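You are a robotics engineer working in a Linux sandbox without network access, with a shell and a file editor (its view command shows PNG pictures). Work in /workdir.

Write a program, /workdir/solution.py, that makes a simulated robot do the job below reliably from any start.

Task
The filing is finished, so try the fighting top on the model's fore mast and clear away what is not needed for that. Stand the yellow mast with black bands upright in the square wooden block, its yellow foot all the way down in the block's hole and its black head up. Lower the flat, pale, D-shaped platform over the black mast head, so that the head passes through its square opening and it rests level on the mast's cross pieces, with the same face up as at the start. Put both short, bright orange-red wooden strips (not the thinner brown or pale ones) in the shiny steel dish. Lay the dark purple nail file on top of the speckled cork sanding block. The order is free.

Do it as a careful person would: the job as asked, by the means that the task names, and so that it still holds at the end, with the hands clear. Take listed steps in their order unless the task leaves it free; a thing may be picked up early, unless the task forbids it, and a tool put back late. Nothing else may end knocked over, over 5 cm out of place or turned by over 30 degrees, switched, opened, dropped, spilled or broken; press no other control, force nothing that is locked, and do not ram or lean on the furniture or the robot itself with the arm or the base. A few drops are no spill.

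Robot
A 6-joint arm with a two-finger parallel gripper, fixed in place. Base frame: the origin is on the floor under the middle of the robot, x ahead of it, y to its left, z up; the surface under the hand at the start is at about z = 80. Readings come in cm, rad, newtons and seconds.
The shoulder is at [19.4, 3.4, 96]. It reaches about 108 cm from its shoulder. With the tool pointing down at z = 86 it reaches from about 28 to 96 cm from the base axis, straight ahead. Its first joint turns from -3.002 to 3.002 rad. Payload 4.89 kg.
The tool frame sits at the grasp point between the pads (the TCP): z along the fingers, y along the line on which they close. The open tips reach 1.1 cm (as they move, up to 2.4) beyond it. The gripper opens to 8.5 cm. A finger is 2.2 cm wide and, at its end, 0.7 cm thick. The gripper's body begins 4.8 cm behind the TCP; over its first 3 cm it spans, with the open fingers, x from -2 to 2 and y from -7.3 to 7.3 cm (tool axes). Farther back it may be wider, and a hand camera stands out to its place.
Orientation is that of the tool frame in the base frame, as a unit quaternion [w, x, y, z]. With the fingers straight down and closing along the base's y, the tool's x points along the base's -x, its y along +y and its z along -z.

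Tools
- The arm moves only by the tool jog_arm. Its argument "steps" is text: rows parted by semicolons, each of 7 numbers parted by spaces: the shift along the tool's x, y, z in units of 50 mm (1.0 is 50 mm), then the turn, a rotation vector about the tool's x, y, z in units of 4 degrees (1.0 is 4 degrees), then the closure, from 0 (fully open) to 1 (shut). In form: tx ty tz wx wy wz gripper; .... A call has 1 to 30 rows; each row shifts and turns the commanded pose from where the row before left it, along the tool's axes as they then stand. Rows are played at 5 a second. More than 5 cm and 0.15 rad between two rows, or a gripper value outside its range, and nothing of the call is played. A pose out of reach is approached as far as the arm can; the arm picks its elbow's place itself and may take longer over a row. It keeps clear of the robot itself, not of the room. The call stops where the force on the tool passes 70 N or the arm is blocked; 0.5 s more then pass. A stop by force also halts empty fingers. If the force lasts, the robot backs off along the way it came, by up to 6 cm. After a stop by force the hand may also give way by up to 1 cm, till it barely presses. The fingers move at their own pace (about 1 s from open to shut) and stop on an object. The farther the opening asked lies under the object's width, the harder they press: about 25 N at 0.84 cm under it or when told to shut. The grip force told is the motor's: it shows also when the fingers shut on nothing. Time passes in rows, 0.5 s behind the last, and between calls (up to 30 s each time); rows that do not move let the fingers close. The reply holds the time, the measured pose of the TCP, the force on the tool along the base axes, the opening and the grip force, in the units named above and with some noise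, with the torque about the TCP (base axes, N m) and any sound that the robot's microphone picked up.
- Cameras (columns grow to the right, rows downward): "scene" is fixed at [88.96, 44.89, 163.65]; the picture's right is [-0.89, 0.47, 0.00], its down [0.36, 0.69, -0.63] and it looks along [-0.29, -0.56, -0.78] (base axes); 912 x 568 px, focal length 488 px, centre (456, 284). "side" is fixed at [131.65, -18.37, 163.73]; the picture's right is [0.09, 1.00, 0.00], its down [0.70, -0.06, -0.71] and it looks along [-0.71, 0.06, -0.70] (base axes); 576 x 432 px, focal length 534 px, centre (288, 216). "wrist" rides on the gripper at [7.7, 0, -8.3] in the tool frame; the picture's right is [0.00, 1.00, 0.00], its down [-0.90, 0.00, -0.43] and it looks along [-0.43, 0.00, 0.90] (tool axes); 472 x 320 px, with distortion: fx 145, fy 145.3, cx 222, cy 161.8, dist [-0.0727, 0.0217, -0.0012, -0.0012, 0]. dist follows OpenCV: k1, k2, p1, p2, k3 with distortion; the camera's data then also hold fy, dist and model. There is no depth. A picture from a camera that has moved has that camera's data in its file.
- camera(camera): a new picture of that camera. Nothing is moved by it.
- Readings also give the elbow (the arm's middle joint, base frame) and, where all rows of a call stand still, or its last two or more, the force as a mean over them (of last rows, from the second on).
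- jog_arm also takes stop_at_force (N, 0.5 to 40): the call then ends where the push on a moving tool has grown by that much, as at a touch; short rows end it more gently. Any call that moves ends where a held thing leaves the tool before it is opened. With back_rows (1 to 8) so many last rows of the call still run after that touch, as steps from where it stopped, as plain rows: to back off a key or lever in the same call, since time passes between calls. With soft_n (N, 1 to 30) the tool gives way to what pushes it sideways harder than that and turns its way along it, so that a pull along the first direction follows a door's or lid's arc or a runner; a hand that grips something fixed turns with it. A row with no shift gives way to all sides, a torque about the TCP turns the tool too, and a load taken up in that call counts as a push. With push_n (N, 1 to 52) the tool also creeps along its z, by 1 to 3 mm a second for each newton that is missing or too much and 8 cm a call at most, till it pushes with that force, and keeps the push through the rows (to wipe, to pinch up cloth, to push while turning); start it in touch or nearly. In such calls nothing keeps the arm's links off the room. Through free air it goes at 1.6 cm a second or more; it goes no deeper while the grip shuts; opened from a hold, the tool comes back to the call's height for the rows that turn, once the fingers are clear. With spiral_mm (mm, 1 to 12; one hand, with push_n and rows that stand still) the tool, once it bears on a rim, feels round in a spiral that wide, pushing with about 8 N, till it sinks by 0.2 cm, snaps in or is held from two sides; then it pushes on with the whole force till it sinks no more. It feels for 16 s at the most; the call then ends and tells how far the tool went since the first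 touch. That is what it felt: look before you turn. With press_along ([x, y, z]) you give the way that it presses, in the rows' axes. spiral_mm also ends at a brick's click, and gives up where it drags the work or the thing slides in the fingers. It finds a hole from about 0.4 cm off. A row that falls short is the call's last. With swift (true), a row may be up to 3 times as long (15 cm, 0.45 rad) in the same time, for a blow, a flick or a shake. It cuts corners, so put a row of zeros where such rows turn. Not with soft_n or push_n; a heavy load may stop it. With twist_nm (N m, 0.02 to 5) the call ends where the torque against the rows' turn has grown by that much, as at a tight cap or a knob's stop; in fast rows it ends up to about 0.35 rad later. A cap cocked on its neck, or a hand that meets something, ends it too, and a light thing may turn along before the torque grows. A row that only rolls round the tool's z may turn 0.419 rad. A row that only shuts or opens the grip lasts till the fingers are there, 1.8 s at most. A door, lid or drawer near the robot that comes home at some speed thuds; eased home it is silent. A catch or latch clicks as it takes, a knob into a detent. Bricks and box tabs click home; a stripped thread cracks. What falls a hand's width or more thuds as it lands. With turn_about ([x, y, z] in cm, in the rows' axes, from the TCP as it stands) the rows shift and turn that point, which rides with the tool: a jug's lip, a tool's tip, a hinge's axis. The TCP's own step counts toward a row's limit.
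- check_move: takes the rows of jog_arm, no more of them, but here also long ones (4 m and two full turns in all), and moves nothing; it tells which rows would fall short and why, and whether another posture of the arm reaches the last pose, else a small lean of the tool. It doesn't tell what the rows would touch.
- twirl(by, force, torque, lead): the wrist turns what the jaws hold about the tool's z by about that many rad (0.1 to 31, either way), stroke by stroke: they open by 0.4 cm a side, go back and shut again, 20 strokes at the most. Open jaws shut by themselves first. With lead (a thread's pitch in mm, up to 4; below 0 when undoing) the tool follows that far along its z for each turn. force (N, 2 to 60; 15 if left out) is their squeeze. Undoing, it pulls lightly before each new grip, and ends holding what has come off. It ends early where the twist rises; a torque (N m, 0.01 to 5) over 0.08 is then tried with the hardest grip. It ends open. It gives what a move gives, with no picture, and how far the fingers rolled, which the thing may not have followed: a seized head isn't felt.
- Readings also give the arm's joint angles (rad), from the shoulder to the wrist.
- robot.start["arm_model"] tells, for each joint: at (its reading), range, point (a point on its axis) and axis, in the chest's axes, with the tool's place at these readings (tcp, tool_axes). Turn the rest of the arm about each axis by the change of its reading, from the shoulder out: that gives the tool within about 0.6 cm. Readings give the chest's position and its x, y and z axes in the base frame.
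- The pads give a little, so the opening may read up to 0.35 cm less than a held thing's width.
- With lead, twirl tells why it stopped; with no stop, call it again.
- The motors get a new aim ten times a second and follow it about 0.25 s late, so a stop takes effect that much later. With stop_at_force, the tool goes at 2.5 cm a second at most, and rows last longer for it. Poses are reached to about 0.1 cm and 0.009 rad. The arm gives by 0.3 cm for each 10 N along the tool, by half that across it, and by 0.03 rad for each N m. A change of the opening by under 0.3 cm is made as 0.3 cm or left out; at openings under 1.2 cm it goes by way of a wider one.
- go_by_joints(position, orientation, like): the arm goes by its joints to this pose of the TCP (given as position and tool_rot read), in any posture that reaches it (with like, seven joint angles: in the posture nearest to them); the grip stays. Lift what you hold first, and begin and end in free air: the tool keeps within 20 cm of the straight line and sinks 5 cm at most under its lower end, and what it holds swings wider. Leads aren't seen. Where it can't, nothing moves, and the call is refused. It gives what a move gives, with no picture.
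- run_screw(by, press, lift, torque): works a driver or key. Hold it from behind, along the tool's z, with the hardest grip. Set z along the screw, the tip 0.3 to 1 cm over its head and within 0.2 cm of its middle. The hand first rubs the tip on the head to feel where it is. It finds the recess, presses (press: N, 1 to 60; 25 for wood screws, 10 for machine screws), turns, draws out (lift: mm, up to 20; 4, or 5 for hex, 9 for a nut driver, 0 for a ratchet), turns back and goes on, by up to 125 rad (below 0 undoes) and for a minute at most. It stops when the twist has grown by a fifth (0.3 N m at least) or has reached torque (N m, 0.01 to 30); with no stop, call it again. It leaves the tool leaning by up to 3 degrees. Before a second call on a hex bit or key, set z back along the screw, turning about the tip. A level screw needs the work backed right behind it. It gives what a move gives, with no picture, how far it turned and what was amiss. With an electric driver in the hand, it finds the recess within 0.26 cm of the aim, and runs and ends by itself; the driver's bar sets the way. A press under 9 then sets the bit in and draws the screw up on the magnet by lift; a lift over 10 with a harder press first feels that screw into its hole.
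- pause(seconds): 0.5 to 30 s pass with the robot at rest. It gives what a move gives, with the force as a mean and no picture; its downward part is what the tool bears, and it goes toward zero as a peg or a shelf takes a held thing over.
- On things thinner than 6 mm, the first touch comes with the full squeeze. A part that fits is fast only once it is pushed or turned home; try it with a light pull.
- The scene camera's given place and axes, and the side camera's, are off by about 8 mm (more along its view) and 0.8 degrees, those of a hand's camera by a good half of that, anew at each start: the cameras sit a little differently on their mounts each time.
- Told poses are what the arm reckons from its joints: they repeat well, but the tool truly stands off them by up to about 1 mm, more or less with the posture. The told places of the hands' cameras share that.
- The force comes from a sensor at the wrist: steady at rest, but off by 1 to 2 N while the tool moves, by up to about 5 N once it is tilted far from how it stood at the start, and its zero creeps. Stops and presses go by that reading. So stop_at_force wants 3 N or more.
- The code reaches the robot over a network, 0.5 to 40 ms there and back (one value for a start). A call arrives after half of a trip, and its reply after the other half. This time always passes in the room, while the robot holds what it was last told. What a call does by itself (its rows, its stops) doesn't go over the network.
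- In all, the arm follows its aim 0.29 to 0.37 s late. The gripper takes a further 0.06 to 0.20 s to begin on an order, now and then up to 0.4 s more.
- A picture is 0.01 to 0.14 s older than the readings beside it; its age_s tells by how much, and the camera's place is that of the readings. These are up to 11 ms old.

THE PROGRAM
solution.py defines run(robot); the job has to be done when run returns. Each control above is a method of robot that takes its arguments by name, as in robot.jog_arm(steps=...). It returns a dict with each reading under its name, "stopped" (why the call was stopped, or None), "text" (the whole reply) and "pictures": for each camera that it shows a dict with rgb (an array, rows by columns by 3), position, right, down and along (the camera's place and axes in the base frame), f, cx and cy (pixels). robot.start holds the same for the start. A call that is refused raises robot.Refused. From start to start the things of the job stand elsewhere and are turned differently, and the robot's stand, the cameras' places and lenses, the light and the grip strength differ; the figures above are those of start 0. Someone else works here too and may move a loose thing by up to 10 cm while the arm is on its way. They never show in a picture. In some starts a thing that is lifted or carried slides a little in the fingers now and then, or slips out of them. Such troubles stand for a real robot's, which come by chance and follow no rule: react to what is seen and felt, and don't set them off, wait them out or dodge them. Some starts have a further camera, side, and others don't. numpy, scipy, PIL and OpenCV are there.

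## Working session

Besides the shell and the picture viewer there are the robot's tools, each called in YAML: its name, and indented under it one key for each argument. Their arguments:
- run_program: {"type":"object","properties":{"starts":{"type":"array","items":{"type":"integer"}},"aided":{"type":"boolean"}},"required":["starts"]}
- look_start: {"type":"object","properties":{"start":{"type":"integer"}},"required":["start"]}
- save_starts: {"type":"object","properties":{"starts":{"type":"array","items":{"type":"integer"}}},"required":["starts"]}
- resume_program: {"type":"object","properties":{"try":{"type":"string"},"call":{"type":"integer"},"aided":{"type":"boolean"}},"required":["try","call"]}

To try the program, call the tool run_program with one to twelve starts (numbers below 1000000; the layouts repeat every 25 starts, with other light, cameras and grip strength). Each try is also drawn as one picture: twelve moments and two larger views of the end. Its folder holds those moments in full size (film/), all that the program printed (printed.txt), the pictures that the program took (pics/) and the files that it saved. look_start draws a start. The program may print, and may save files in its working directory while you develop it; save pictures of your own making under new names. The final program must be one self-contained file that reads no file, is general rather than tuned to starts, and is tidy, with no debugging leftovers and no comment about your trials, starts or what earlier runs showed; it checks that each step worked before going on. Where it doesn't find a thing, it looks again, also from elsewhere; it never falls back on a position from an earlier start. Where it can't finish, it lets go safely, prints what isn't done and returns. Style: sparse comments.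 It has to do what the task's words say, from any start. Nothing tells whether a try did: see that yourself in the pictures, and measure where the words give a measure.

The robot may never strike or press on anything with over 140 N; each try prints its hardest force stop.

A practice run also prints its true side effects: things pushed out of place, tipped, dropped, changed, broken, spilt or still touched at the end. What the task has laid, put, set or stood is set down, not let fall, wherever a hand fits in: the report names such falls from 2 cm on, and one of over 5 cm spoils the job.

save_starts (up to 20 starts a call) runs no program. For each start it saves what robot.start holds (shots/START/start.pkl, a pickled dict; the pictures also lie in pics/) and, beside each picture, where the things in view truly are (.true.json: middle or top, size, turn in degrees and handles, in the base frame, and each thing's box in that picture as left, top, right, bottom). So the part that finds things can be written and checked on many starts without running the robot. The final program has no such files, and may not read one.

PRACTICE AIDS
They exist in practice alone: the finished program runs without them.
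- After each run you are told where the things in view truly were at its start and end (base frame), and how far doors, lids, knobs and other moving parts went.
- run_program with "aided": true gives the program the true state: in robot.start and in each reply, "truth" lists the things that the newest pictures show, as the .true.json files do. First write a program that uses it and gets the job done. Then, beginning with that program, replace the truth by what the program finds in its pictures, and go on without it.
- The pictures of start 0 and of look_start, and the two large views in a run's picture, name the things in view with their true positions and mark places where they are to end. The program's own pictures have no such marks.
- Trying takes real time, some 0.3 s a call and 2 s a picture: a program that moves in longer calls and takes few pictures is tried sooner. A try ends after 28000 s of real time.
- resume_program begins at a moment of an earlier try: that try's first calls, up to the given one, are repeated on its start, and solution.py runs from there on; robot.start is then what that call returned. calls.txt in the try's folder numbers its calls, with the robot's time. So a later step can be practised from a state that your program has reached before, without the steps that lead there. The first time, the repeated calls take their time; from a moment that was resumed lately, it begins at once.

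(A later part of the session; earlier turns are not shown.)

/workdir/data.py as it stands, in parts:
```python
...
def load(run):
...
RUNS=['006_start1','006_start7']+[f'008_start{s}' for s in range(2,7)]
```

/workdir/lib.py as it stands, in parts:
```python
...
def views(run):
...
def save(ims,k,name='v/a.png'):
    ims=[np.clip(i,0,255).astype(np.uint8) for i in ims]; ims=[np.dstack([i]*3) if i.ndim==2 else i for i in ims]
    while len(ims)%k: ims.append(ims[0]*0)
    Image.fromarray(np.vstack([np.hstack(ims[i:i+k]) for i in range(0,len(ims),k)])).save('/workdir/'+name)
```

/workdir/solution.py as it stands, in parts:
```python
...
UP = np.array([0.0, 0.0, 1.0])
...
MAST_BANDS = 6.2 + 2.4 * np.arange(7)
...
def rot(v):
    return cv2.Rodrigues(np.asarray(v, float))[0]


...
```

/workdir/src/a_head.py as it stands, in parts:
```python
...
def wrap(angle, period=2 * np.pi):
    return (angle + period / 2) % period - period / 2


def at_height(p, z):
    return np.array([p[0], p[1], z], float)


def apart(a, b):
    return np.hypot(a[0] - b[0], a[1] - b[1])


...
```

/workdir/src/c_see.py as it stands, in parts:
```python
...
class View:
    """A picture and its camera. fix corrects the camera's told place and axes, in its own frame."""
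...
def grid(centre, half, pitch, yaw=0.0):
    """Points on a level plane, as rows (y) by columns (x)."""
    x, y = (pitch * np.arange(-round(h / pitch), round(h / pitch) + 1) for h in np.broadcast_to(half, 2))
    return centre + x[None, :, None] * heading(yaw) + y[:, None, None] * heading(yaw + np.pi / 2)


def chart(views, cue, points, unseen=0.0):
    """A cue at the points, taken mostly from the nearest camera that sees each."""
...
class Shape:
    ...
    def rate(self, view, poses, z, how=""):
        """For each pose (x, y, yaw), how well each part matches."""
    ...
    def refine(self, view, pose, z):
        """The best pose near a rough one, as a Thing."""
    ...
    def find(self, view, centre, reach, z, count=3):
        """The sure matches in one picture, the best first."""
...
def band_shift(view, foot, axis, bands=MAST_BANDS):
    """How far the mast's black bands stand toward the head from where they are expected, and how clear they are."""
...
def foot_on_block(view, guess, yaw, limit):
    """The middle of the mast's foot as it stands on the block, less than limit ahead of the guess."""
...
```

```bash
cd /workdir && cat aided.py; cat lib.py data.py
```

```text
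import pickle
class Rec:
    def __init__(s,robot):
        s.r=robot; s.start=robot.start; s.log=[]; s.last=robot.start; s.tag=''; s.Refused=robot.Refused
    def jog_arm(s,**k):
        o=s.r.jog_arm(**k); s.last=o
        print('   jog',k['steps'].count(';')+1,k.get('stop_at_force',''),'t',o['time_s'],o['position'],'F',o['contact_force'],'w',o['grip_width'],o['grasp_force'],(o['stopped'] or '')[:70],[l for l in o['text'].split('\n') if 'sound' in l or 'thud' in l or 'hear' in l])
        return o
    def camera(s,**k):
        o=s.r.camera(**k); s.log.append((s.tag,k['camera'],o,{a:b for a,b in s.last.items() if a not in('pictures','truth')})); return o
def run(robot):
    robot=Rec(robot)
    try: job(robot)
    finally: pickle.dump(robot.log,open('log.pkl','wb'))
NAMES=('fore mast','mast block socket','fighting top','notched trestletree','nail file','sanding block','parts dish')
def job(robot):
    a=Arm(robot); D=np.radians; T={}; 
    def note(tr):
        new={}
        for t in tr:
            if t['name'] in NAMES: new.setdefault(t['name'],[]).append(t)
        for n,ts in new.items():
            for t in ts:
                t['p']=np.array(t.get('centre',t.get('top')),float); t['a']=D(t['yaw'])
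                if n in T and min(np.linalg.norm(t['p']-o['p']) for o in T[n])>0.35:
                    print('TRUTH',n,t['p'],t['yaw'],t.get('tilt'),'in tool',np.round(a.true_R.T@(t['p']-a.true_p),2),'t',robot.last['time_s'])
            if len(ts)>=len(T.get(n,[])): T[n]=ts
    note(robot.start['truth'])
    def shot(tag,cam='wrist'):
        robot.tag=tag; print('shot',tag,cam); note(robot.camera(camera=cam)['truth'])
    def natural(p,yaw,period=np.pi):
        m=bearing(p-a.model.base)+np.pi-0.2; return m+wrap(yaw-m,period)
    def look(p,yaw,h,tag):
        R=facing(yaw); a.travel(a.within_reach(at_height(p,p[2]+h),R),R); shot(tag)
    c=np.array([66,-36,80.3])
    c=at_height(T['mast block socket'][0]['p']+[37.6,-9.7,0],80.3); mb=bearing(c-a.model.base)
    for k,o in enumerate((-0.4,0.45,0.0)):
        a.travel(at_height(a.model.base+62*heading(mb+o),101),facing(mb+o+np.pi,0.44)); shot('sur%d'%k)
    for k,(y,pit,h,r) in enumerate(((0,0.3,16,74),(-np.pi/2,0,13,72),(np.pi/2,0,13,72),(0,0,13,68))):
        a.travel(at_height(a.model.base+r*heading(mb),80.3+h),facing(mb+np.pi-0.2+y,pit)); shot('cal%d'%k)
    shot('over','scene')
    def pick(name,get,width,opening,along=0):
        for _ in range(4):
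            t=get(); yaw=natural(t['p'],t['a']+(np.pi/2 if name=='top' else 0)); a.open_to(JAW); look(t['p'],yaw,10,'look '+name)
            t2=get()
            if apart(t2['p'],t['p'])<1: break
        t=t2; p=t['p']+heading(t['a'])*along; zs=t['foot_top_z'][0]
        a.open_to(opening); a.move(at_height(p,zs+tip_reach(opening)+2.5)); shot('near '+name)
        a.lower(zs+tip_reach(opening)-0.3); print('touch at',a.true_p[2]-tip_reach(a.width))
        a.move(a.p+UP*(tip_reach(width)-tip_reach(a.width)+0.05)); a.shut(); print('GRIP',name,a.width)
        if abs(a.width-width)>0.3: a.open_to(opening); a.move(a.p+3*UP); raise Trouble('grip')
        held=a.true_R.T@(t['p']-a.true_p); dy=wrap(t['a']-yaw); a.load=held[None]; shot('held '+name)
        a.move(a.p+3*UP); shot('lifted '+name); return held,dy
    def retry(f):
        for _ in range(4):
            try: return f()
            except Trouble as e:
                print('TROUBLE',e); shot('trouble'); shot('trouble','scene'); a.open_to(JAW); a.move(a.p+3*UP)
    def outside():
        s=[t for t in T['notched trestletree'] if apart(t['p'],T['parts dish'][0]['p'])>4.5]; return sorted(s,key=lambda t:t['p'][0])
    look(T['parts dish'][0]['p'],natural(T['parts dish'][0]['p'],0,1e-3),12,'look dish')
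    for k in (-1,1):
        def strip():
            shot('over','scene'); 
            if not outside(): return
            pick('strip',lambda:outside()[0],0.5,1.7)
            for _ in range(2):
                d=T['parts dish'][0]['p']; yaw=natural(d,0,1e-3); look(d,yaw,12,'held dish')
            d=T['parts dish'][0]['p']; a.move(at_height(d+heading(yaw+np.pi/2)*1.2*k,86)); a.lower(82.2,slow=1.2); print('dish touch',a.true_p[2]-2.41); a.open_to(1.3); a.move(a.p+UP*9); a.open_to(JAW); shot('after dish')
        retry(strip)
    look(T['sanding block'][0]['p'],natural(T['sanding block'][0]['p'],0,1e-3),12,'look cork')
    def file():
        held,dy=pick('file',lambda:T['nail file'][0],1.9,2.8,3.0)
        for _ in range(2):
            t=T['sanding block'][0]; yaw=natural(t['p'],t['a']); look(t['p'],yaw,11,'held cork')
        t=T['sanding block'][0]; a.travel(at_height(t['p']-a.R@held,87),a.R); a.lower(85.1); print('cork touch',a.true_p[2]-2.4); a.open_to(2.9); a.move(a.p+UP*2); a.open_to(JAW); look(t['p'],yaw,11,'after cork')
    retry(file)
    def column(b): return np.array([[b[0],b[1],z] for z in np.linspace(84,110.3,14)]+[[b[0]+i*2.8,b[1]+j*2.8,105] for i in(-1,1) for j in(-1,1)])
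    b=T['mast block socket'][0]['p']; look(at_height(b,84.2),natural(b,T['mast block socket'][0]['a'],np.pi/2),10,'look block')
    t=T['fighting top'][0]; room=a.room(at_height(t['p'],82.2),facing(natural(t['p'],t['a']+np.pi/2)),obstacle=column(b)); print('ROOM',room)
    def park():
        held,dy=pick('top',lambda:T['fighting top'][0],5.7,6.8); spot=b+[28.5,10.5,0]; R=facing(natural(spot,0,1e-3))
        print('park room',a.room(at_height(spot,82.2),R,obstacle=column(b)))
        a.travel(at_height(spot,84),R); a.lower(81.9); a.open_to(6.8); a.move(a.p+3*UP)
    if room<3: retry(park)
    def mast():
        for _ in range(2):
            m=T['fore mast'][0]; a.open_to(JAW); look(m['p'],natural(m['p'],m['a']+np.pi/2),13,'look mast')
        m=T['fore mast'][0]; tl=D(90-m['tilt']); tl=D(4.9) if m['tilt']==85 else tl
        cr=[t for t in robot.log[-1][2]['truth'] if t['name']=='mast crosstrees'][0]['top']; ya=bearing(m['p']-cr); ya=m['a'] if abs(wrap(ya-m['a']))<0.02 else ya
        u=-heading(ya)*np.cos(tl)+UP*np.sin(tl); F=m['p']-14.75*u; G=F+7.4*u; R=facing(ya,MAST_ANGLE-tl); p=at_height(G,80.15)-R@[-1.1,0,2.41]
        a.open_to(3.4); a.travel(p+8*UP,R); shot('pre mast'); a.move(p+UP); a.lower(p[2]); shot('at mast'); a.shut(); print('GRIP mast',a.width)
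        if abs(a.width-1.08)>0.2: raise Trouble('grip')
        Ft=a.true_R.T@(F-a.true_p); Ft[1]=0; ut=a.true_R.T@u; a.load=np.array([Ft+ut*s for s in np.linspace(0,29.5,12)]); shot('held mast')
        a.move(a.p+3*UP)
        for _ in range(2):
            s=T['mast block socket'][0]; b=at_height(s['p'],84.2); yaw=D(225)+wrap(s['a']-D(225),np.pi/2); R2=facing(yaw,-MAST_ANGLE)
            a.travel(b-heading(yaw)*2.5+UP*4-R2@Ft,R2); shot('up mast'); print('MAST',T['fore mast'][0]['p']-(a.true_p+a.true_R@(Ft+14.75*ut)),T['fore mast'][0]['tilt'],T['fore mast'][0]['yaw'])
        shot('up mast','scene')
        a.move(b-heading(yaw)*2.2+UP*0.8-R2@Ft); a.lower(a.p[2]-1.6,slow=2); shot('touch mast'); z0=a.true_p[2]; a.move(a.p+UP*0.25)
        from scipy.ndimage import gaussian_filter, uniform_filter
        g=np.arange(-40,41)*0.01; X,Y=np.meshgrid(g,g); post=np.exp(-(X**2+Y**2)/2/0.08**2); ax=np.array([heading(yaw),heading(yaw+np.pi/2)])
        bias=at_height(a.p+a.R@Ft-a.true_p-a.true_R@Ft,0)
        for n in range(30):
            sc=gaussian_filter(uniform_filter(post,9),2.5); i=np.unravel_index(sc.argmax(),sc.shape); o=np.array([X[i],Y[i]])
            a.move(at_height(b+o@ax+bias-R2@Ft,z0+0.25))
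            if n==0: shot('hover mast')
            hit=a.lower(z0-0.45); m=ax@(a.true_p+a.true_R@Ft-b)
            print('PROBE',np.round(o,2),np.round(m,3),hit)
            if not hit: break
            bias=0.5*bias+0.5*at_height(a.p+a.R@Ft-a.true_p-a.true_R@Ft,0)
            post*=1-0.92*gaussian_filter(((abs(X-m[0])<0.045)&(abs(Y-m[1])<0.045)).astype(float),1)
            a.move(a.p+UP*0.3)
        else:
            print('NOT IN'); return False
        shot('in mast'); a.lower(z0-3.7,guard=6); print('DEPTH',z0-a.true_p[2]); shot('bottom mast'); a.open_to(3.6); a.move(a.p+heading(yaw)*7+UP*2); a.obstacle=column(b); shot('free mast'); shot('free mast','scene')
        return True
    if not retry(mast): return
    def top():
        s=T['mast block socket'][0]; b=at_height(s['p'],105.0)
        a.open_to(JAW); yaw=natural(b,s['a'],np.pi/2)
        look(b,yaw,10,'look head'); look(b-heading(yaw)*6,yaw,10,'look head')
        held,dy=pick('top',lambda:T['fighting top'][0],5.7,6.8)
        m=T['fore mast'][0]; yaw=D(135); R=facing(yaw); 
        a.travel(at_height(b-heading(yaw)*6,116.5),R); shot('held head'); shot('held head','scene')
        cr=np.array([t for t in robot.log[-1][2]['truth'] if t['name']=='mast crosstrees'][0]['top']); print('CROSS',cr,T['fore mast'][0])
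        held=a.true_R.T@(T['fighting top'][0]['p']-a.true_p)
        a.move(at_height(cr-a.R@held,114)); shot('above head'); a.move(at_height(a.p,112.8)); a.lower(110); shot('half head'); a.lower(106.5); print('top touch',a.true_p[2]-tip_reach(a.width)); shot('on head'); a.open_to(7.2); a.move(a.p+UP*9); a.open_to(JAW); shot('after head'); a.move(a.p+UP*3-heading(yaw)*3); shot('after head'); shot('after head','scene')
    retry(top)
import pickle,glob,time,sys
exec(''.join(open(f).read() for f in sorted(glob.glob('/workdir/src/[a-z]_*.py'))))
from data import load,RUNS
from PIL import Image
np.set_printoptions(precision=2,suppress=True,linewidth=200)
FIX=pickle.load(open('/workdir/fix.pkl','rb'))
def views(run):
    D=load(run); x=FIX[run]
    mk=lambda d,w=np.zeros(3):View(d['pic'],x,w,(d['p'],d['R'],d['w']))
    c=D[0]['T']['block'][0][0]; G=grid(at_height(c+[3,-3,0],80),(35,6),0.5,np.pi/4); S=[]
    for d in D[:3]:
        v=mk(d); s=v.sample(v.red,G)[1]>0; S.append(np.stack([v.sample(i,G)[0][s] for i in (v.red,v.blue,v.light)],1))
    wood=np.median(np.concatenate(S),0)
    D=[d for d in D if d['cam']=='wrist']
    for d in D: d['v']=mk(d,wood)
    return D
def save(ims,k,name='v/a.png'):
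    ims=[np.clip(i,0,255).astype(np.uint8) for i in ims]; ims=[np.dstack([i]*3) if i.ndim==2 else i for i in ims]
    while len(ims)%k: ims.append(ims[0]*0)
    Image.fromarray(np.vstack([np.hstack(ims[i:i+k]) for i in range(0,len(ims),k)])).save('/workdir/'+name)
import pickle,numpy as np,glob,os
from scipy.spatial.transform import Rotation
NAMES={'fore mast':'mast','mast block socket':'block','fighting top':'top','notched trestletree':'strip','nail file':'file','sanding block':'cork','parts dish':'dish','mast crosstrees':'cross'}
def load(run):
    L=pickle.load(open(f'runs/{run}/log.pkl','rb')); out=[]; T={}
    for tag,cam,o,last in L:
        new={}
        for t in o.get('truth',[]):
            if t['name'] in NAMES: new.setdefault(NAMES[t['name']],[]).append((np.array(t.get('centre',t.get('top')),float),np.radians(t['yaw']),t.get('tilt')))
        for n,ts in new.items():
            if len(ts)>=len(T.get(n,[])): T[n]=ts
            else:
                k=np.argmin([np.linalg.norm(ts[0][0]-q[0]) for q in T[n]]); T[n]=list(T[n]); T[n][k]=ts[0]
        out.append(dict(tag=tag,cam=cam,pic=o['pictures'][cam],T=dict(T),seen=new,truth=o.get('truth'),last=last,p=np.array(last['position']),R=Rotation.from_quat(np.roll(last['tool_rot'],-1)).as_matrix(),w=last['grip_width']))
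    for k in range(len(out)-2,-1,-1):
        for n,ts in out[k+1]['T'].items():
            if len(ts)>len(out[k]['T'].get(n,[])): out[k]['T'][n]=ts
    return out
RUNS=['006_start1','006_start7']+[f'008_start{s}' for s in range(2,7)]
```

View /workdir/start0/pics/000_scene.png

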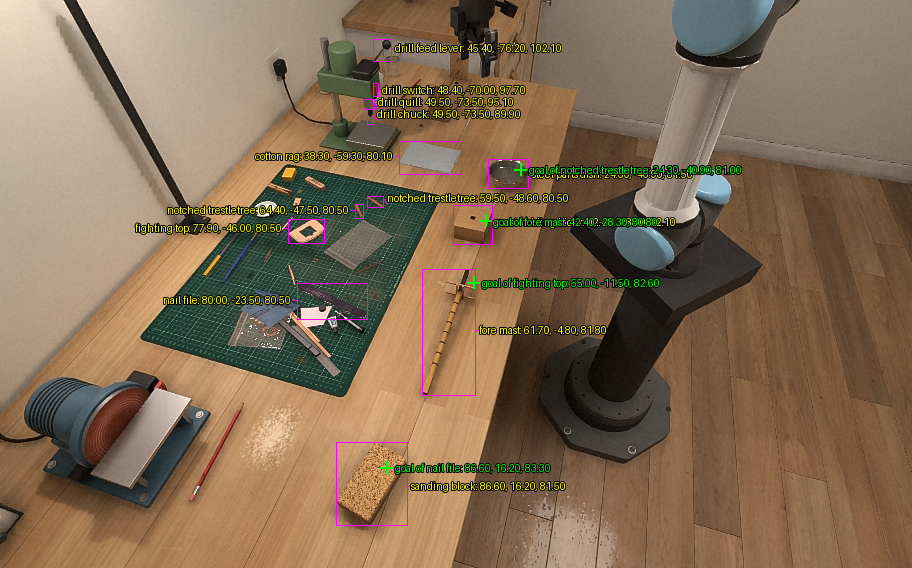

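```bash
cd /workdir && cat t5.py t8.py; ls runs shots shots/0 shots/0/pics; python3 -c "
import json;print(json.dumps(json.load(open('shots/0/pics/000_scene.true.json')))[:6000])"
```

```text
from lib import *
def truthpose(name,t):
    p,a,_=t
    if name=='mast': p=p+heading(a)*(14.75-MAST_GRIP)*np.cos(MAST_TILT)
    return p,a
kinds=sys.argv[1:] or list(SHAPES)
DD={run:views(run) for run in RUNS}
for name in kinds:
    S=SHAPES[name]; base=80.3 if name in('strip','file','top') else 80.0
    print('=====',name)
    for run in RUNS:
        D=DD[run]; SV=[d['v'] for d in D if d['tag'][:3] in('sur','cal')]; T=[truthpose(name,t) for t in D[0]['T'][name]]
        t0=time.time(); c=S.search(SV,np.array([62,-25,0]),70,base+S.rise,4); t1=time.time()-t0
        s=f"{run[-7:]} {t1:.1f}s survey "+' '.join(('*' if min(apart(k.p,t[0]) for t in T)<1.2 else f'({k.p[0]:.0f},{k.p[1]:.0f})')+f'{k.score:.2f}' for k in c)+' | '
        n=0
        for d in D:
            if d['tag'] in('look '+name,'near '+name) and name in d['seen'] and n<4:
                n+=1; T=[truthpose(name,t) for t in d['T'][name]]
                f=S.find(d['v'],d['p'],14,base+S.rise)
                for k in f[:2]:
                    t=min(T,key=lambda t:apart(t[0],k.p)); e=rot(-t[1]*UP)@(k.p-t[0])
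                    s+=f"[{e[0]:+.2f} {e[1]:+.2f} {np.degrees(wrap(k.yaw-t[1],S.period or 1e-3)):+.1f} s{k.score:.2f}]"
                s+=' ' if f else 'NONE '
        print(s)
from lib import *
ims=[]
for run in RUNS:
    D=views(run); T=D[0]['T']; b=T['block'][0][0]
    t0=time.time(); fix,mis=calibrate([View(d['pic'],np.zeros(6),WOOD,(d['p'],d['R'],d['w'])) for d in D if d['tag'].startswith('cal')],at_height(b+[27.6,-5.7,0],80.3))
    print(run,'cal',fix[:3]-FIX[run][:3],np.degrees(fix[3:]-FIX[run][3:]),round(mis,4),round(time.time()-t0,1))
    last=None
    for d in D:
        v=d['v']
        if d['tag'] in('look block','up mast','touch mast') and d['tag']!=last:
            last=d['tag']; f=SHAPES['block'].find(v,b,12,84.2)
            if not f: print('  NONE',d['tag']); continue
            q=square_block(v,f[0]); ax=np.array([heading(np.radians(225)),heading(np.radians(315))])
            s=f"  {d['tag']} hole {ax@(q.p-b)} yaw {np.degrees(wrap(q.yaw-np.pi/4,np.pi/2)):.2f} s{q.score:.2f}"
            if d['tag']=='touch mast':
                g=d['p']+d['R']@[4.8,0,6.85]; ft=foot_on_block(v,at_height(g,84.2),np.radians(225),0.6); s+=f" foot-guess {ax@(ft-g)} => target in probe frame {ax@(q.p-b-(ft-g))} z {g[2]:.2f} bands {np.array(band_shift(v,ft,UP,MAST_BANDS[2:3]))}"
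            print(s)
        if d['tag']=='free mast': print('  free',np.array(band_shift(v,at_height(q.p,80.8),UP,MAST_BANDS[:4])))
        if d['tag']=='look mast' and d['tag']!=last:
            last=d['tag']; S=SHAPES['mast']; f=S.find(v,d['p'],14,80+S.rise)[0]; u=-heading(f.yaw)*np.cos(MAST_TILT)+UP*np.sin(MAST_TILT)
            print('  lying',np.array(band_shift(v,f.p-7.4*u,u)))
        if d['tag'] in('look head','held head') and apart(d['p'],b)>5 and d['tag']!=last:
            last=d['tag']; f=SHAPES['head'].find(v,b,10,80+SHAPES['head'].rise); print('  head',[(k.p[:2]-b[:2],round(k.score,2)) for k in f],'truth cross',d['T']['cross'][0][0][:2]-b[:2])
    if len(ims)<8: v=[d for d in D if d['tag']=='look file'][0]['v']; ims+=[v.rgb,v.cue('bare')*v.clear*255]
save(ims,4)
runs:
002_start0
003_start0
004_start0
005_start0
006_start1
006_start7
007_start2
007_start3
007_start4
007_start5
007_start6
008_start2
008_start3
008_start4
008_start5
008_start6

shots:
0
1
10
11
12
13
14
2
3
4
5
6
7
8
9

shots/0:
pics
start.pkl

shots/0/pics:
000_scene.json
000_scene.png
000_scene.true.json
000_side.json
000_side.png
000_side.true.json
000_wrist.json
000_wrist.png
000_wrist.true.json
{"time_s": 0.0, "things": [{"name": "fore mast", "centre": [61.7, -4.8, 81.8], "size": [5.0, 6.4, 29.5], "yaw": 45.0, "tilt": 85, "foot_top_z": [78.1, 85.5], "box": [422, 269, 475, 395]}, {"name": "mast block socket", "top": [42.4, -28.3, 80.8], "size": [1.2, 1.2], "yaw": -135.0}, {"name": "fighting top", "centre": [77.9, -46.0, 80.5], "size": [5.7, 7.4, 0.3], "yaw": -72.0, "tilt": 0, "foot_top_z": [80.3, 80.6], "box": [288, 219, 324, 243]}, {"name": "mast crosstrees", "top": [55.0, -11.5, 82.6], "size": [6.0, 7.6], "yaw": 45.0}, {"name": "notched trestletree", "centre": [59.5, -48.6, 80.5], "size":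 [5.4, 0.5, 0.3], "yaw": 111.0, "tilt": 0, "foot_top_z": [80.3, 80.6], "box": [367, 196, 383, 207]}, {"name": "parts dish", "top": [24.3, -40.9, 81.0], "size": [6.6, 6.6], "yaw": -16.0}, {"name": "notched trestletree", "centre": [64.4, -47.5, 80.5], "size": [5.4, 0.5, 0.3], "yaw": -95.0, "tilt": 0, "foot_top_z": [80.3, 80.6], "box": [355, 204, 363, 218]}, {"name": "nail file", "centre": [80.0, -23.5, 80.5], "size": [17.8, 1.9, 0.3], "yaw": -57.0, "tilt": 0, "foot_top_z": [80.3, 80.6], "box": [297, 283, 367, 319]}, {"name": "sanding block", "centre": [86.6, 16.2, 81.5], "size": [11.0, 6.2, 3.0], "yaw": 33.0, "tilt": 0, "foot_top_z": [80.0, 83.0], "box": [336, 442, 407, 525]}, {"name": "drill switch", "centre": [48.4, -70.0, 97.7], "moves": "turns", "axis": [0.71, 0.71, 0.0], "pivot": [48.6, -70.2, 97.8], "now": -12.0, "shut_open": [-12.0, 12.0], "box": [373, 83, 378, 96]}, {"name": "steel parts dish", "centre": [24.3, -40.9, 81.5], "size": [10.5, 10.2, 2.9], "yaw": -16.0, "tilt": 0, "foot_top_z": [80.0, 82.9], "box": [488, 159, 528, 188]}, {"name": "drill feed lever", "centre": [45.4, -76.2, 102.1], "moves": "turns", "axis": [-0.71, -0.71, 0.0], "pivot": [48.3, -78.3, 97.8], "now": -0.0, "shut_open": [0.0, 60.0], "box": [373, 39, 391, 61]}, {"name": "cotton rag", "centre": [38.3, -59.3, 80.1], "corners": [[39.6, -68.7, 80.1], [47.2, -60.8, 80.1], [36.8, -50.1, 80.1], [29.1, -57.8, 80.1]], "top_z": 80.5, "own_corners": [[36.8, -50.1, 80.1], [36.8, -50.2, 80.3], [47.2, -61.0, 80.2], [47.2, -60.8, 80.1]], "lies_open": 0.52, "box": [399, 141, 461, 174]}, {"name": "drill quill", "centre": [49.5, -73.5, 95.1], "moves": "slides", "axis": [0.0, 0.0, -1.0], "now": -0.0, "shut_open": [0.0, 3.0], "box": [363, 99, 374, 109]}, {"name": "mast holding block", "centre": [42.4, -28.3, 82.1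], "size": [7.6, 7.6, 4.2], "yaw": -135.0, "tilt": 0, "foot_top_z": [80.0, 84.2], "box": [453, 205, 492, 244]}, {"name": "drill chuck", "centre": [49.5, -73.5, 89.9], "moves": "turns", "axis": [0.0, 0.0, -1.0], "pivot": [49.5, -73.5, 90.0], "now": 0.0, "shut_open": [0.0, 360.0], "box": [367, 109, 373, 124]}]}
```

```bash
cd /workdir && cat > t9.py <<'EOF'
from lib import *
import json
ims=[]
for s in range(15):
    st=pickle.load(open(f'shots/{s}/start.pkl','rb'))
    T={}
    for f in glob.glob(f'shots/{s}/pics/*.true.json'):
        for t in json.load(open(f))['things']: T.setdefault(t['name'],t)
    out=f"{s} {list(st['pictures'])} "
    for cam in ('scene','side'):
        if cam not in st['pictures']: continue
        v=View(st['pictures'][cam])
        t0=time.time(); f=SHAPES['mat'].find(v,np.array([65,-15,0]),65,80.3,1)
        out+=f"{cam} "+(f"{f[0].p[:2]} {np.degrees(wrap(f[0].yaw,np.pi)):.1f} s{f[0].score:.2f} " if f else 'NONE ')+f"{time.time()-t0:.1f}s "
        if cam=='scene':
            m=f[0] if f else None
            ims.append(cv2.resize(v.rgb,(456,284),interpolation=cv2.INTER_AREA))
    print(out)
    if m:
        Rm=rot(wrap(m.yaw,np.pi)*UP)
        print('    ',{n[:8]:tuple(np.round((np.array(T[n].get('centre',T[n].get('top')))-m.p)@Rm,0)[:2].astype(int).tolist()) for n in ('fore mast','mast block socket','fighting top','nail file','sanding block','parts dish','notched trestletree','drill chuck') if n in T}, T['fore mast']['yaw'],T['mast block socket']['yaw'], np.round(st['position'],0))
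save(ims,4)
EOF
python3 t9.py
```

```text
0 ['scene', 'wrist', 'side'] scene [ 84.6  -37.19] 44.7 s0.79 0.1s side [ 69.15 -31.13] -84.8 s0.56 0.1s 
     {'fore mas': (6, 39), 'mast blo': (-24, 36), 'fighting': (-11, -2), 'nail fil': (6, 13), 'sanding ': (39, 37), 'parts di': (-45, 40), 'notched ': (-26, 10), 'drill ch': (-50, -1)} 45.0 -135.0 [ 32. -48. 111.]
1 ['scene', 'wrist', 'side'] scene [ 78.44 -39.63] 46.6 s0.77 0.1s side [ 64.31 -29.95] -74.5 s0.52 0.1s 
     {'fore mas': (14, 36), 'mast blo': (-17, 34), 'fighting': (8, 10), 'nail fil': (13, 10), 'sanding ': (36, 31), 'parts di': (-45, 45), 'notched ': (-4, -3)} 45.0 -135.0 [ 55.  -8. 112.]
2 ['scene', 'wrist', 'side'] scene [ 79.38 -36.03] 49.2 s0.70 0.1s side [ 80.59 -38.49] 45.2 s0.78 0.1s 
     {'fore mas': (12, 34), 'mast blo': (-18, 33), 'fighting': (5, 8), 'nail fil': (10, 8), 'sanding ': (34, 25), 'parts di': (-45, 32), 'notched ': (0, -2)} 45.0 -135.0 [ 57.  -7. 103.]
3 ['scene', 'wrist', 'side'] scene [ 77.4  -44.39] 44.0 s0.76 0.1s side [ 81.07 -44.05] 49.2 s0.79 0.1s 
     {'fore mas': (11, 34), 'mast blo': (-19, 31), 'fighting': (6, 8), 'nail fil': (11, 8), 'sanding ': (43, 37), 'parts di': (-53, 30), 'notched ': (-22, 3)} 45.0 -135.0 [ 56.  15. 105.]
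4 ['scene', 'wrist', 'side'] scene [ 74.1  -32.85] 51.8 s0.69 0.1s side [ 76.78 -32.67] 44.8 s0.74 0.1s 
     {'fore mas': (15, 32), 'mast blo': (-15, 33), 'fighting': (6, 7), 'nail fil': (12, 6), 'sanding ': (40, 20), 'parts di': (-26, 44), 'notched ': (-26, 0)} 45.0 -135.0 [ 41. -19. 108.]
5 ['scene', 'wrist', 'side'] scene [ 87.81 -35.75] 45.3 s0.76 0.1s side [ 86.81 -41.11] 45.8 s0.79 0.1s 
     {'fore mas': (9, 35), 'mast blo': (-22, 32), 'fighting': (3, 9), 'nail fil': (8, 9), 'sanding ': (35, 44), 'parts di': (-42, 43), 'notched ': (-23, 0)} 45.0 -135.0 [ 49.   8. 111.]
6 ['scene', 'wrist', 'side'] scene [ 78.18 -34.07] 44.0 s0.83 0.1s side [ 77.17 -33.88] 44.2 s0.80 0.1s 
     {'fore mas': (8, 38), 'mast blo': (-22, 34), 'fighting': (3, 11), 'nail fil': (8, 11), 'sanding ': (33, 37), 'parts di': (-48, 33), 'notched ': (-5, -3)} 45.0 -135.0 [ 33. -28. 105.]
7 ['scene', 'wrist', 'side'] scene [ 80.04 -38.77] 46.1 s0.75 0.1s side [ 81.96 -38.97] 44.9 s0.77 0.1s 
     {'fore mas': (12, 37), 'mast blo': (-19, 34), 'fighting': (-4, -5), 'nail fil': (11, 11), 'sanding ': (34, 40), 'parts di': (-50, 42), 'notched ': (-26, 12)} 45.0 -135.0 [ 52. -21. 113.]
8 ['scene', 'wrist', 'side'] scene [ 78.82 -35.41] 46.9 s0.71 0.1s side [ 82.5  -36.58] 43.4 s0.71 0.1s 
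     {'fore mas': (11, 33), 'mast blo': (-20, 31), 'fighting': (4, 8), 'nail fil': (9, 7), 'sanding ': (41, 37), 'parts di': (-57, 30), 'notched ': (-20, -7)} 45.0 -135.0 [ 53.  18. 112.]
9 ['scene', 'wrist', 'side'] scene [ 80.04 -31.52] 46.1 s0.80 0.1s side [ 79.45 -31.48] 45.2 s0.76 0.1s 
     {'fore mas': (12, 37), 'mast blo': (-19, 34), 'fighting': (6, 11), 'nail fil': (11, 11), 'sanding ': (43, 34), 'parts di': (-42, 36), 'notched ': (-12, 1)} 45.0 -135.0 [ 43. -34. 103.]
10 ['scene', 'wrist', 'side'] scene [ 87.34 -32.81] 44.6 s0.78 0.1s side [ 85.77 -34.15] 45.3 s0.80 0.1s 
     {'fore mas': (6, 38), 'mast blo': (-24, 35), 'fighting': (-7, -1), 'nail fil': (6, 12), 'sanding ': (42, 35), 'parts di': (-54, 40), 'notched ': (-26, 9)} 45.0 -135.0 [ 57.  -5. 108.]
11 ['scene', 'wrist', 'side'] scene [ 85.05 -35.36] 46.5 s0.83 0.1s side [ 84.14 -34.22] 44.4 s0.81 0.1s 
     {'fore mas': (11, 38), 'mast blo': (-19, 36), 'fighting': (5, 12), 'nail fil': (10, 12), 'sanding ': (46, 38), 'parts di': (-49, 45), 'notched ': (-2, -2)} 45.0 -135.0 [ 56.  -8. 114.]
12 ['scene', 'wrist', 'side'] scene [ 81.52 -38.87] 44.3 s0.79 0.1s side [ 81.12 -38.7 ] 45.4 s0.81 0.1s 
     {'fore mas': (10, 38), 'mast blo': (-21, 35), 'fighting': (5, 12), 'nail fil': (10, 12), 'sanding ': (42, 31), 'parts di': (-52, 34), 'notched ': (-18, 3)} 45.0 -135.0 [ 53.  19. 111.]
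13 ['scene', 'wrist', 'side'] scene [ 59.15 -40.7 ] -74.9 s0.60 0.1s side [ 74.11 -38.05] 44.6 s0.80 0.1s 
     {'fore mas': (-36, 5), 'mast blo': (-18, -20), 'fighting': (-11, 13), 'nail fil': (-13, 18), 'sanding ': (-47, 26), 'parts di': (-5, -36), 'notched ': (11, -12)} 45.0 -135.0 [ 56.   4. 106.]
14 ['scene', 'wrist', 'side'] scene [ 76.7  -30.85] 44.5 s0.79 0.1s side [ 64.86 -41.74] 36.9 s0.59 0.1s 
     {'fore mas': (7, 34), 'mast blo': (-23, 31), 'fighting': (-10, -8), 'nail fil': (7, 8), 'sanding ': (28, 27), 'parts di': (-54, 28), 'notched ': (-25, 0)} 45.0 -135.0 [ 49. -32. 107.]
```

View /workdir/v/a.png

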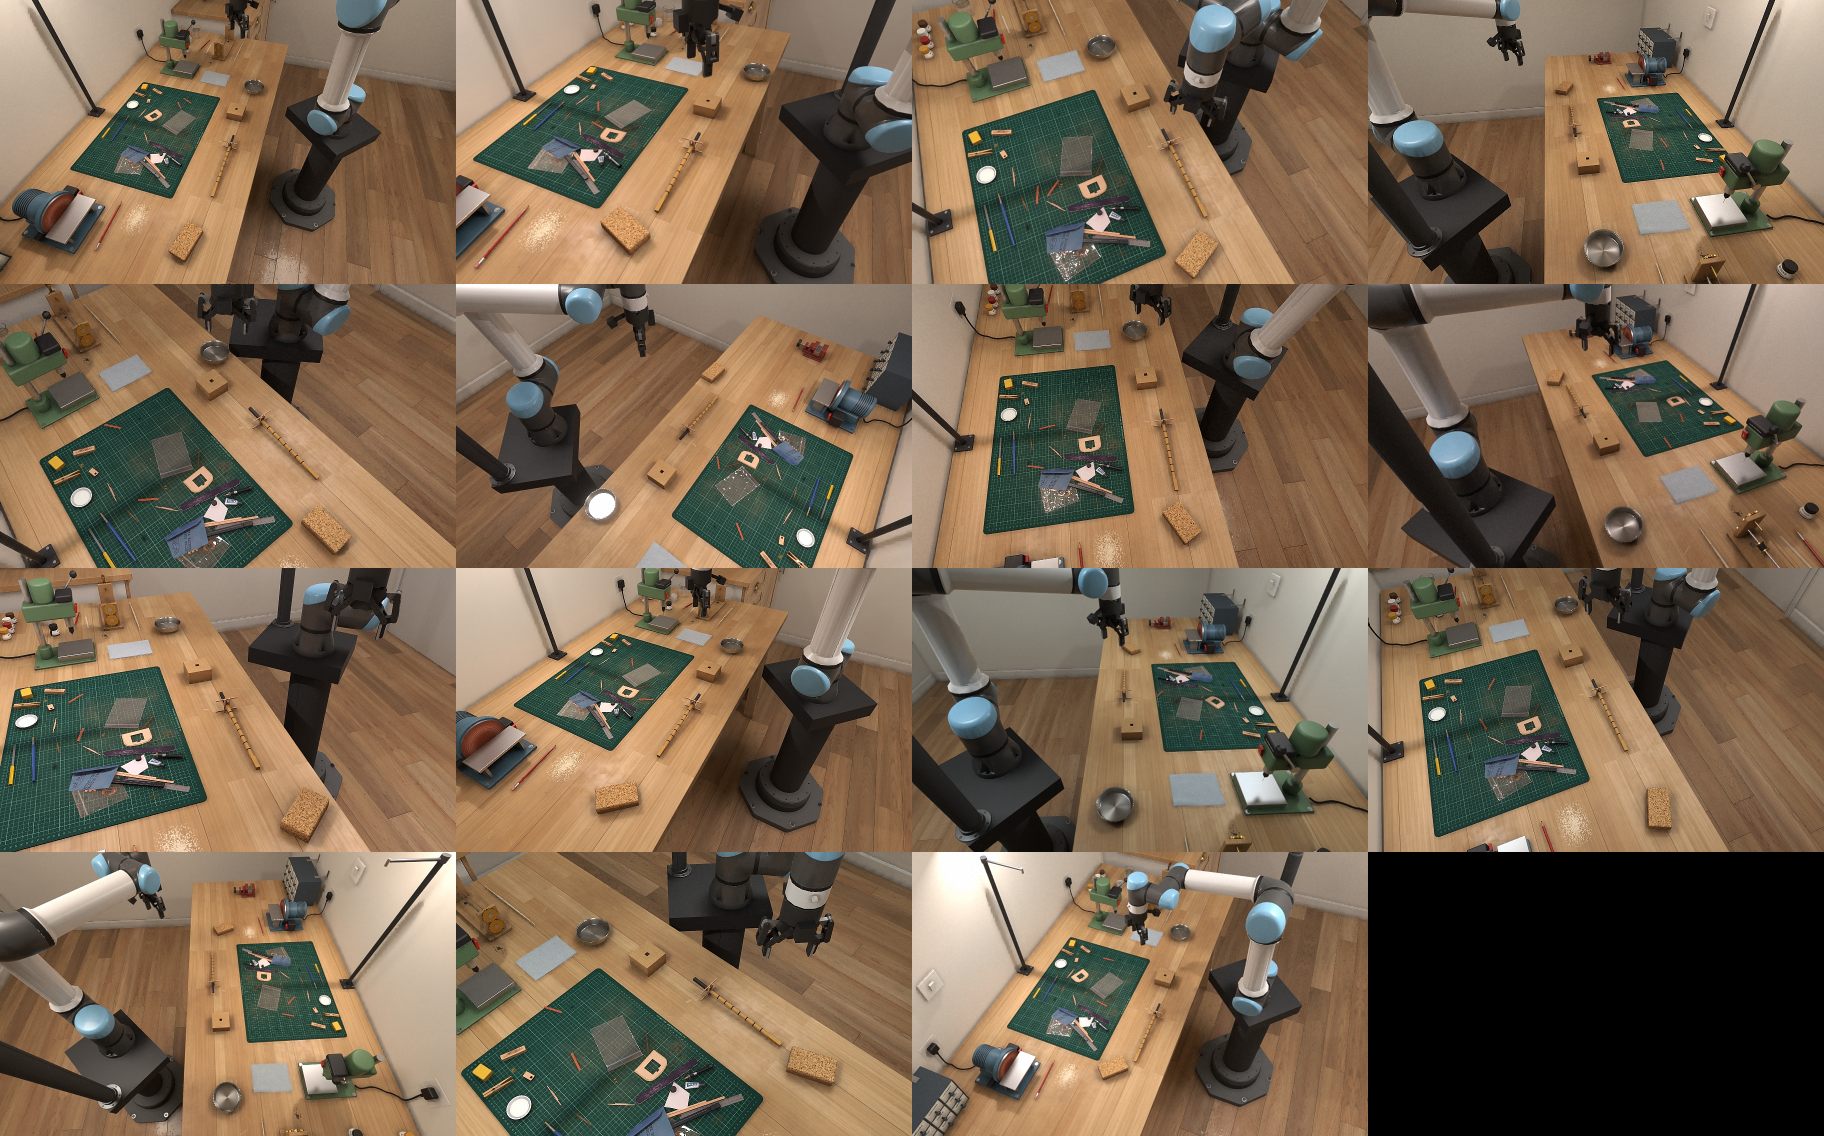

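```bash
cd /workdir && cat > t9.py <<'EOF'
from lib import *
ims=[]
for s in range(15):
    st=pickle.load(open(f'shots/{s}/start.pkl','rb'))
    G=grid(np.array([70,-25,80.3]),60,0.5,np.pi/4)
    for cam in ('scene','side'):
        v=View(st['pictures'][cam])
        ims.append(chart([v],'green',G,0.3)*255)
save(ims,8)
EOF
python3 t9.py
```

```text
(no output)
```

View /workdir/v/a.png

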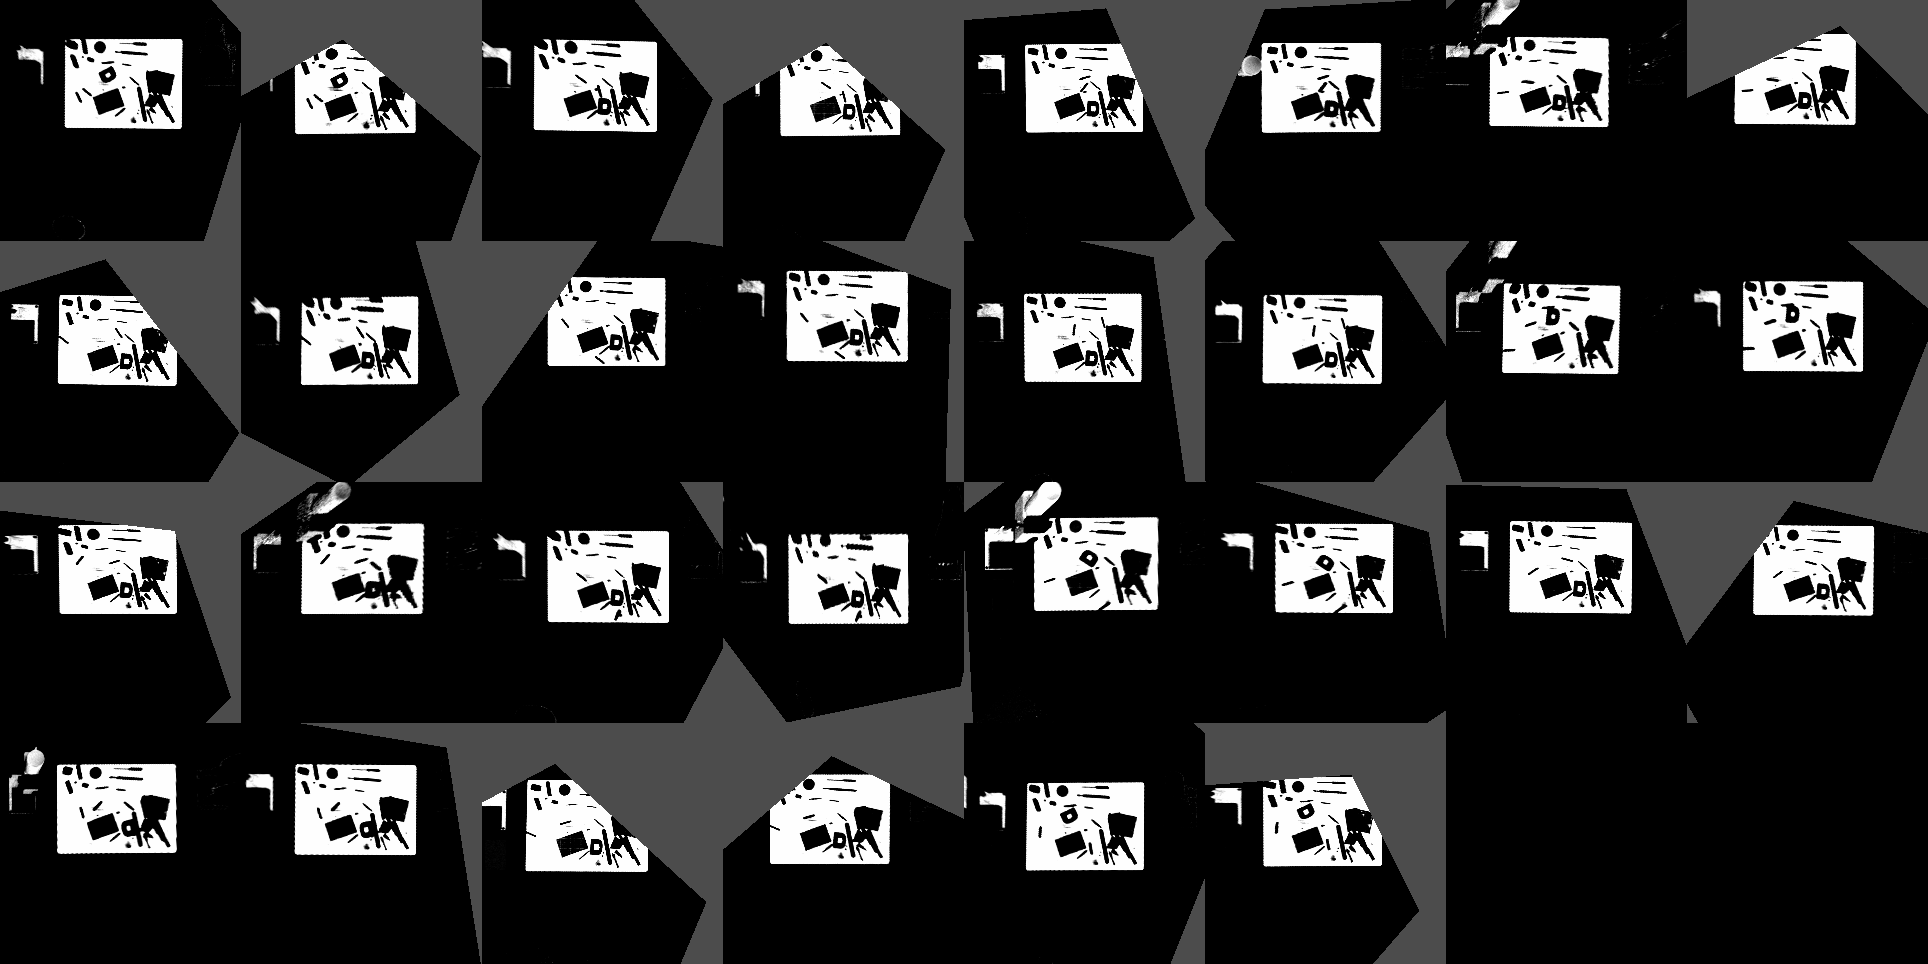

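```bash
cd /workdir && ls runs/008_start2 && grep -h "GRIP\|touch" runs/00[68]_start*/printed.txt | grep -v "shot\|jog" | awk '{printf "%s | ", $0} END{print ""}' | cut -c1-1800; cat > t10.py <<'EOF'
from lib import *
ims=[]
for run in RUNS:
    D=views(run); print(run)
    for i,d in enumerate(D):
        v=d['v']; T=d['T']
        if d['tag']=='after dish':
            c=T['dish'][0][0]; f=SHAPES['strip'].find(v,c,4,81.2,4); g=SHAPES['dish'].find(v,c,8,82.9)
            G=grid(at_height(c,81.2),3.6,0.1); r=chart([v],'red',G)*(np.linalg.norm(G-at_height(c,81.2),axis=-1)<3.6)
            print('  dish',[round(k.score,2) for k in f],'area %.2f'%(r.sum()*.01),'dish s',[round(k.score,2) for k in g]); ims.append(v.rgb[80:240,130:310]); ims.append(v.cue('red')[80:240,130:310]*255)
        if d['tag']=='after cork':
            c=T['cork'][0][0]; f=SHAPES['file'].find(v,c,4,83.2); g=SHAPES['cork'].find(v,c,8,83)
            print('  file on cork',[(round(k.score,2),round(apart(k.p,T['file'][0][0]),2)) for k in f],'cork',[(round(k.score,2),round(apart(k.p,c),2)) for k in g])
        if d['tag']=='after head':
            c=T['top'][0][0]; k=SHAPES['top'].refine(v,(c[0],c[1],T['top'][0][1]),c[2]); 
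            print('  top on mast',round(k.score,2),k.p-c,SHAPES['top'].rate(v,np.array([[*k.p[:2],k.yaw]]),c[2]).ravel(),[(round(k.score,2),round(apart(k.p,c),2)) for k in SHAPES['head'].find(v,c,5,80+SHAPES['head'].rise)]); ims.append(v.rgb[80:240,130:310])
        if d['tag']=='touch mast':
            g=d['p']+d['R']@[4.8,0,6.85]; ft=foot_on_block(v,at_height(g,84.2),np.radians(225),0.6)
            print('  bands',np.array([band_shift(v,ft,UP,MAST_BANDS[k:k+1]) for k in range(5)]).ravel())
save(ims[:40],10)
EOF
python3 t10.py
```

```text
calls.txt
film
film.png
log.pkl
pics
printed.txt
solution.py
touch at 80.33807692307691 | GRIP strip 0.47 | dish touch 80.98 | touch at 80.30876923076923 | GRIP strip 0.47 | dish touch 80.97 | touch at 80.315 | GRIP file 1.88 | cork touch 83.08 | GRIP mast 1.07 | touch at 80.33884615384616 | GRIP top 5.65 | top touch 105.08 | touch at 80.34876923076924 | GRIP strip 0.48 | dish touch 81.03 | touch at 80.32946153846154 | GRIP strip 0.48 | dish touch 80.99000000000001 | touch at 80.306 | GRIP file 1.92 | cork touch 83.08 | touch at 80.35615384615384 | GRIP top 5.64 | GRIP mast 1.08 | touch at 80.32876923076924 | GRIP strip 0.48 | dish touch 81.0 | touch at 80.36876923076923 | GRIP strip 0.48 | dish touch 81.02000000000001 | touch at 80.34100000000001 | GRIP file 1.89 | cork touch 83.08999999999999 | GRIP mast 1.09 | touch at 80.38538461538462 | GRIP top 5.64 | touch at 80.34346153846154 | GRIP top 5.64 | touch at 80.98346153846154 | GRIP top 0.0 | touch at 80.44084615384615 | GRIP strip 0.48 | dish touch 81.08 | touch at 80.46807692307692 | GRIP strip 0.48 | dish touch 81.09 | touch at 80.749 | GRIP file 0.0 | touch at 80.755 | GRIP file 0.0 | touch at 80.756 | GRIP file 0.0 | touch at 80.729 | GRIP file 0.0 | GRIP mast 1.08 | touch at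 80.68615384615384 | GRIP top 0.0 | touch at 80.74615384615385 | GRIP top 0.0 | touch at 80.72807692307691 | GRIP top 0.0 | touch at 80.75807692307691 | GRIP top 0.0 | touch at 80.29876923076924 | GRIP strip 0.0 | touch at 80.3096923076923 | GRIP strip 0.47 | dish touch 80.97 | touch at 80.3096923076923 | GRIP strip 0.47 | dish touch 80.98 | touch at 80.597 | GRIP file 0.0 | touch at 80.585 | GRIP file 0.0 | touch at 80.59100000000001 | GRIP file 0.0 | touch at 80.60499999999999 | GRIP file 0.0 | GRIP mast 1.09 | touch at 80.55346153846155 | GRIP top 0.0 | touch at 80.61346153846155 | GRIP top 0.0 | to
006_start1
  dish [np.float32(0.94)] area 3.06 dish s [np.float32(0.88)]
  dish [np.float32(0.92), np.float32(0.88)] area 5.76 dish s [np.float32(0.86)]
  file on cork [(np.float32(0.62), np.float64(0.09)), (np.float32(0.62), np.float64(0.9))] cork []
  bands [-0.07  0.2  -0.09  0.29 -0.13  0.57 -0.95  0.08 -0.15  0.09]
  top on mast 0.74 [-0.03  0.    0.  ] [0.93 0.93 0.74 0.86] [(np.float32(0.84), np.float64(1.21)), (np.float32(0.8), np.float64(0.3))]
  top on mast 0.61 [ 0.   -0.07  0.  ] [0.95 0.93 0.61 0.82] [(np.float32(0.83), np.float64(0.23))]
006_start7
  dish [np.float32(0.88)] area 2.72 dish s [np.float32(0.94)]
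  dish [np.float32(0.86), np.float32(0.79)] area 5.10 dish s [np.float32(0.85)]
  file on cork [(np.float32(0.61), np.float64(0.21))] cork []
  bands [ 0.05  0.17  0.03  0.43  0.05  0.57  0.93  0.02 -0.07  0.06]
008_start2
  dish [np.float32(0.87), np.float32(0.61)] area 2.83 dish s [np.float32(0.83)]
  dish [np.float32(0.9), np.float32(0.9)] area 5.49 dish s [np.float32(0.82)]
  file on cork [(np.float32(0.63), np.float64(0.06))] cork []
  bands [-0.05  0.28 -0.05  0.48 -0.03  0.59 -0.65  0.14 -0.45  0.04]
008_start3
  dish [np.float32(0.9)] area 2.90 dish s [np.float32(0.93)]
  dish [np.float32(0.9), np.float32(0.88)] area 5.71 dish s [np.float32(0.86)]
  bands [-0.05  0.13 -0.05  0.18 -0.05  0.56 -0.41  0.09 -1.07  0.03]
008_start4
  dish [np.float32(0.86), np.float32(0.66)] area 2.77 dish s [np.float32(0.83)]
  dish [np.float32(0.82), np.float32(0.8)] area 4.96 dish s [np.float32(0.73)]
  bands [-0.07  0.28 -0.09  0.26 -0.09  0.58 -0.67  0.09  0.49  0.04]
008_start5
  dish [np.float32(0.84)] area 2.53 dish s [np.float32(0.92)]
  dish [np.float32(0.85), np.float32(0.78), np.float32(0.64)] area 4.96 dish s [np.float32(0.85)]
  bands [ 1.13  0.01 -0.09  0.16 -0.03  0.54  0.03  0.12 -0.65  0.01]
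008_start6
  dish [np.float32(0.9)] area 2.96 dish s [np.float32(0.92)]
  dish [np.float32(0.89), np.float32(0.85), np.float32(0.6)] area 5.74 dish s [np.float32(0.86)]
  file on cork [(np.float32(0.61), np.float64(2.85)), (np.float32(0.61), np.float64(3.16))] cork []
```

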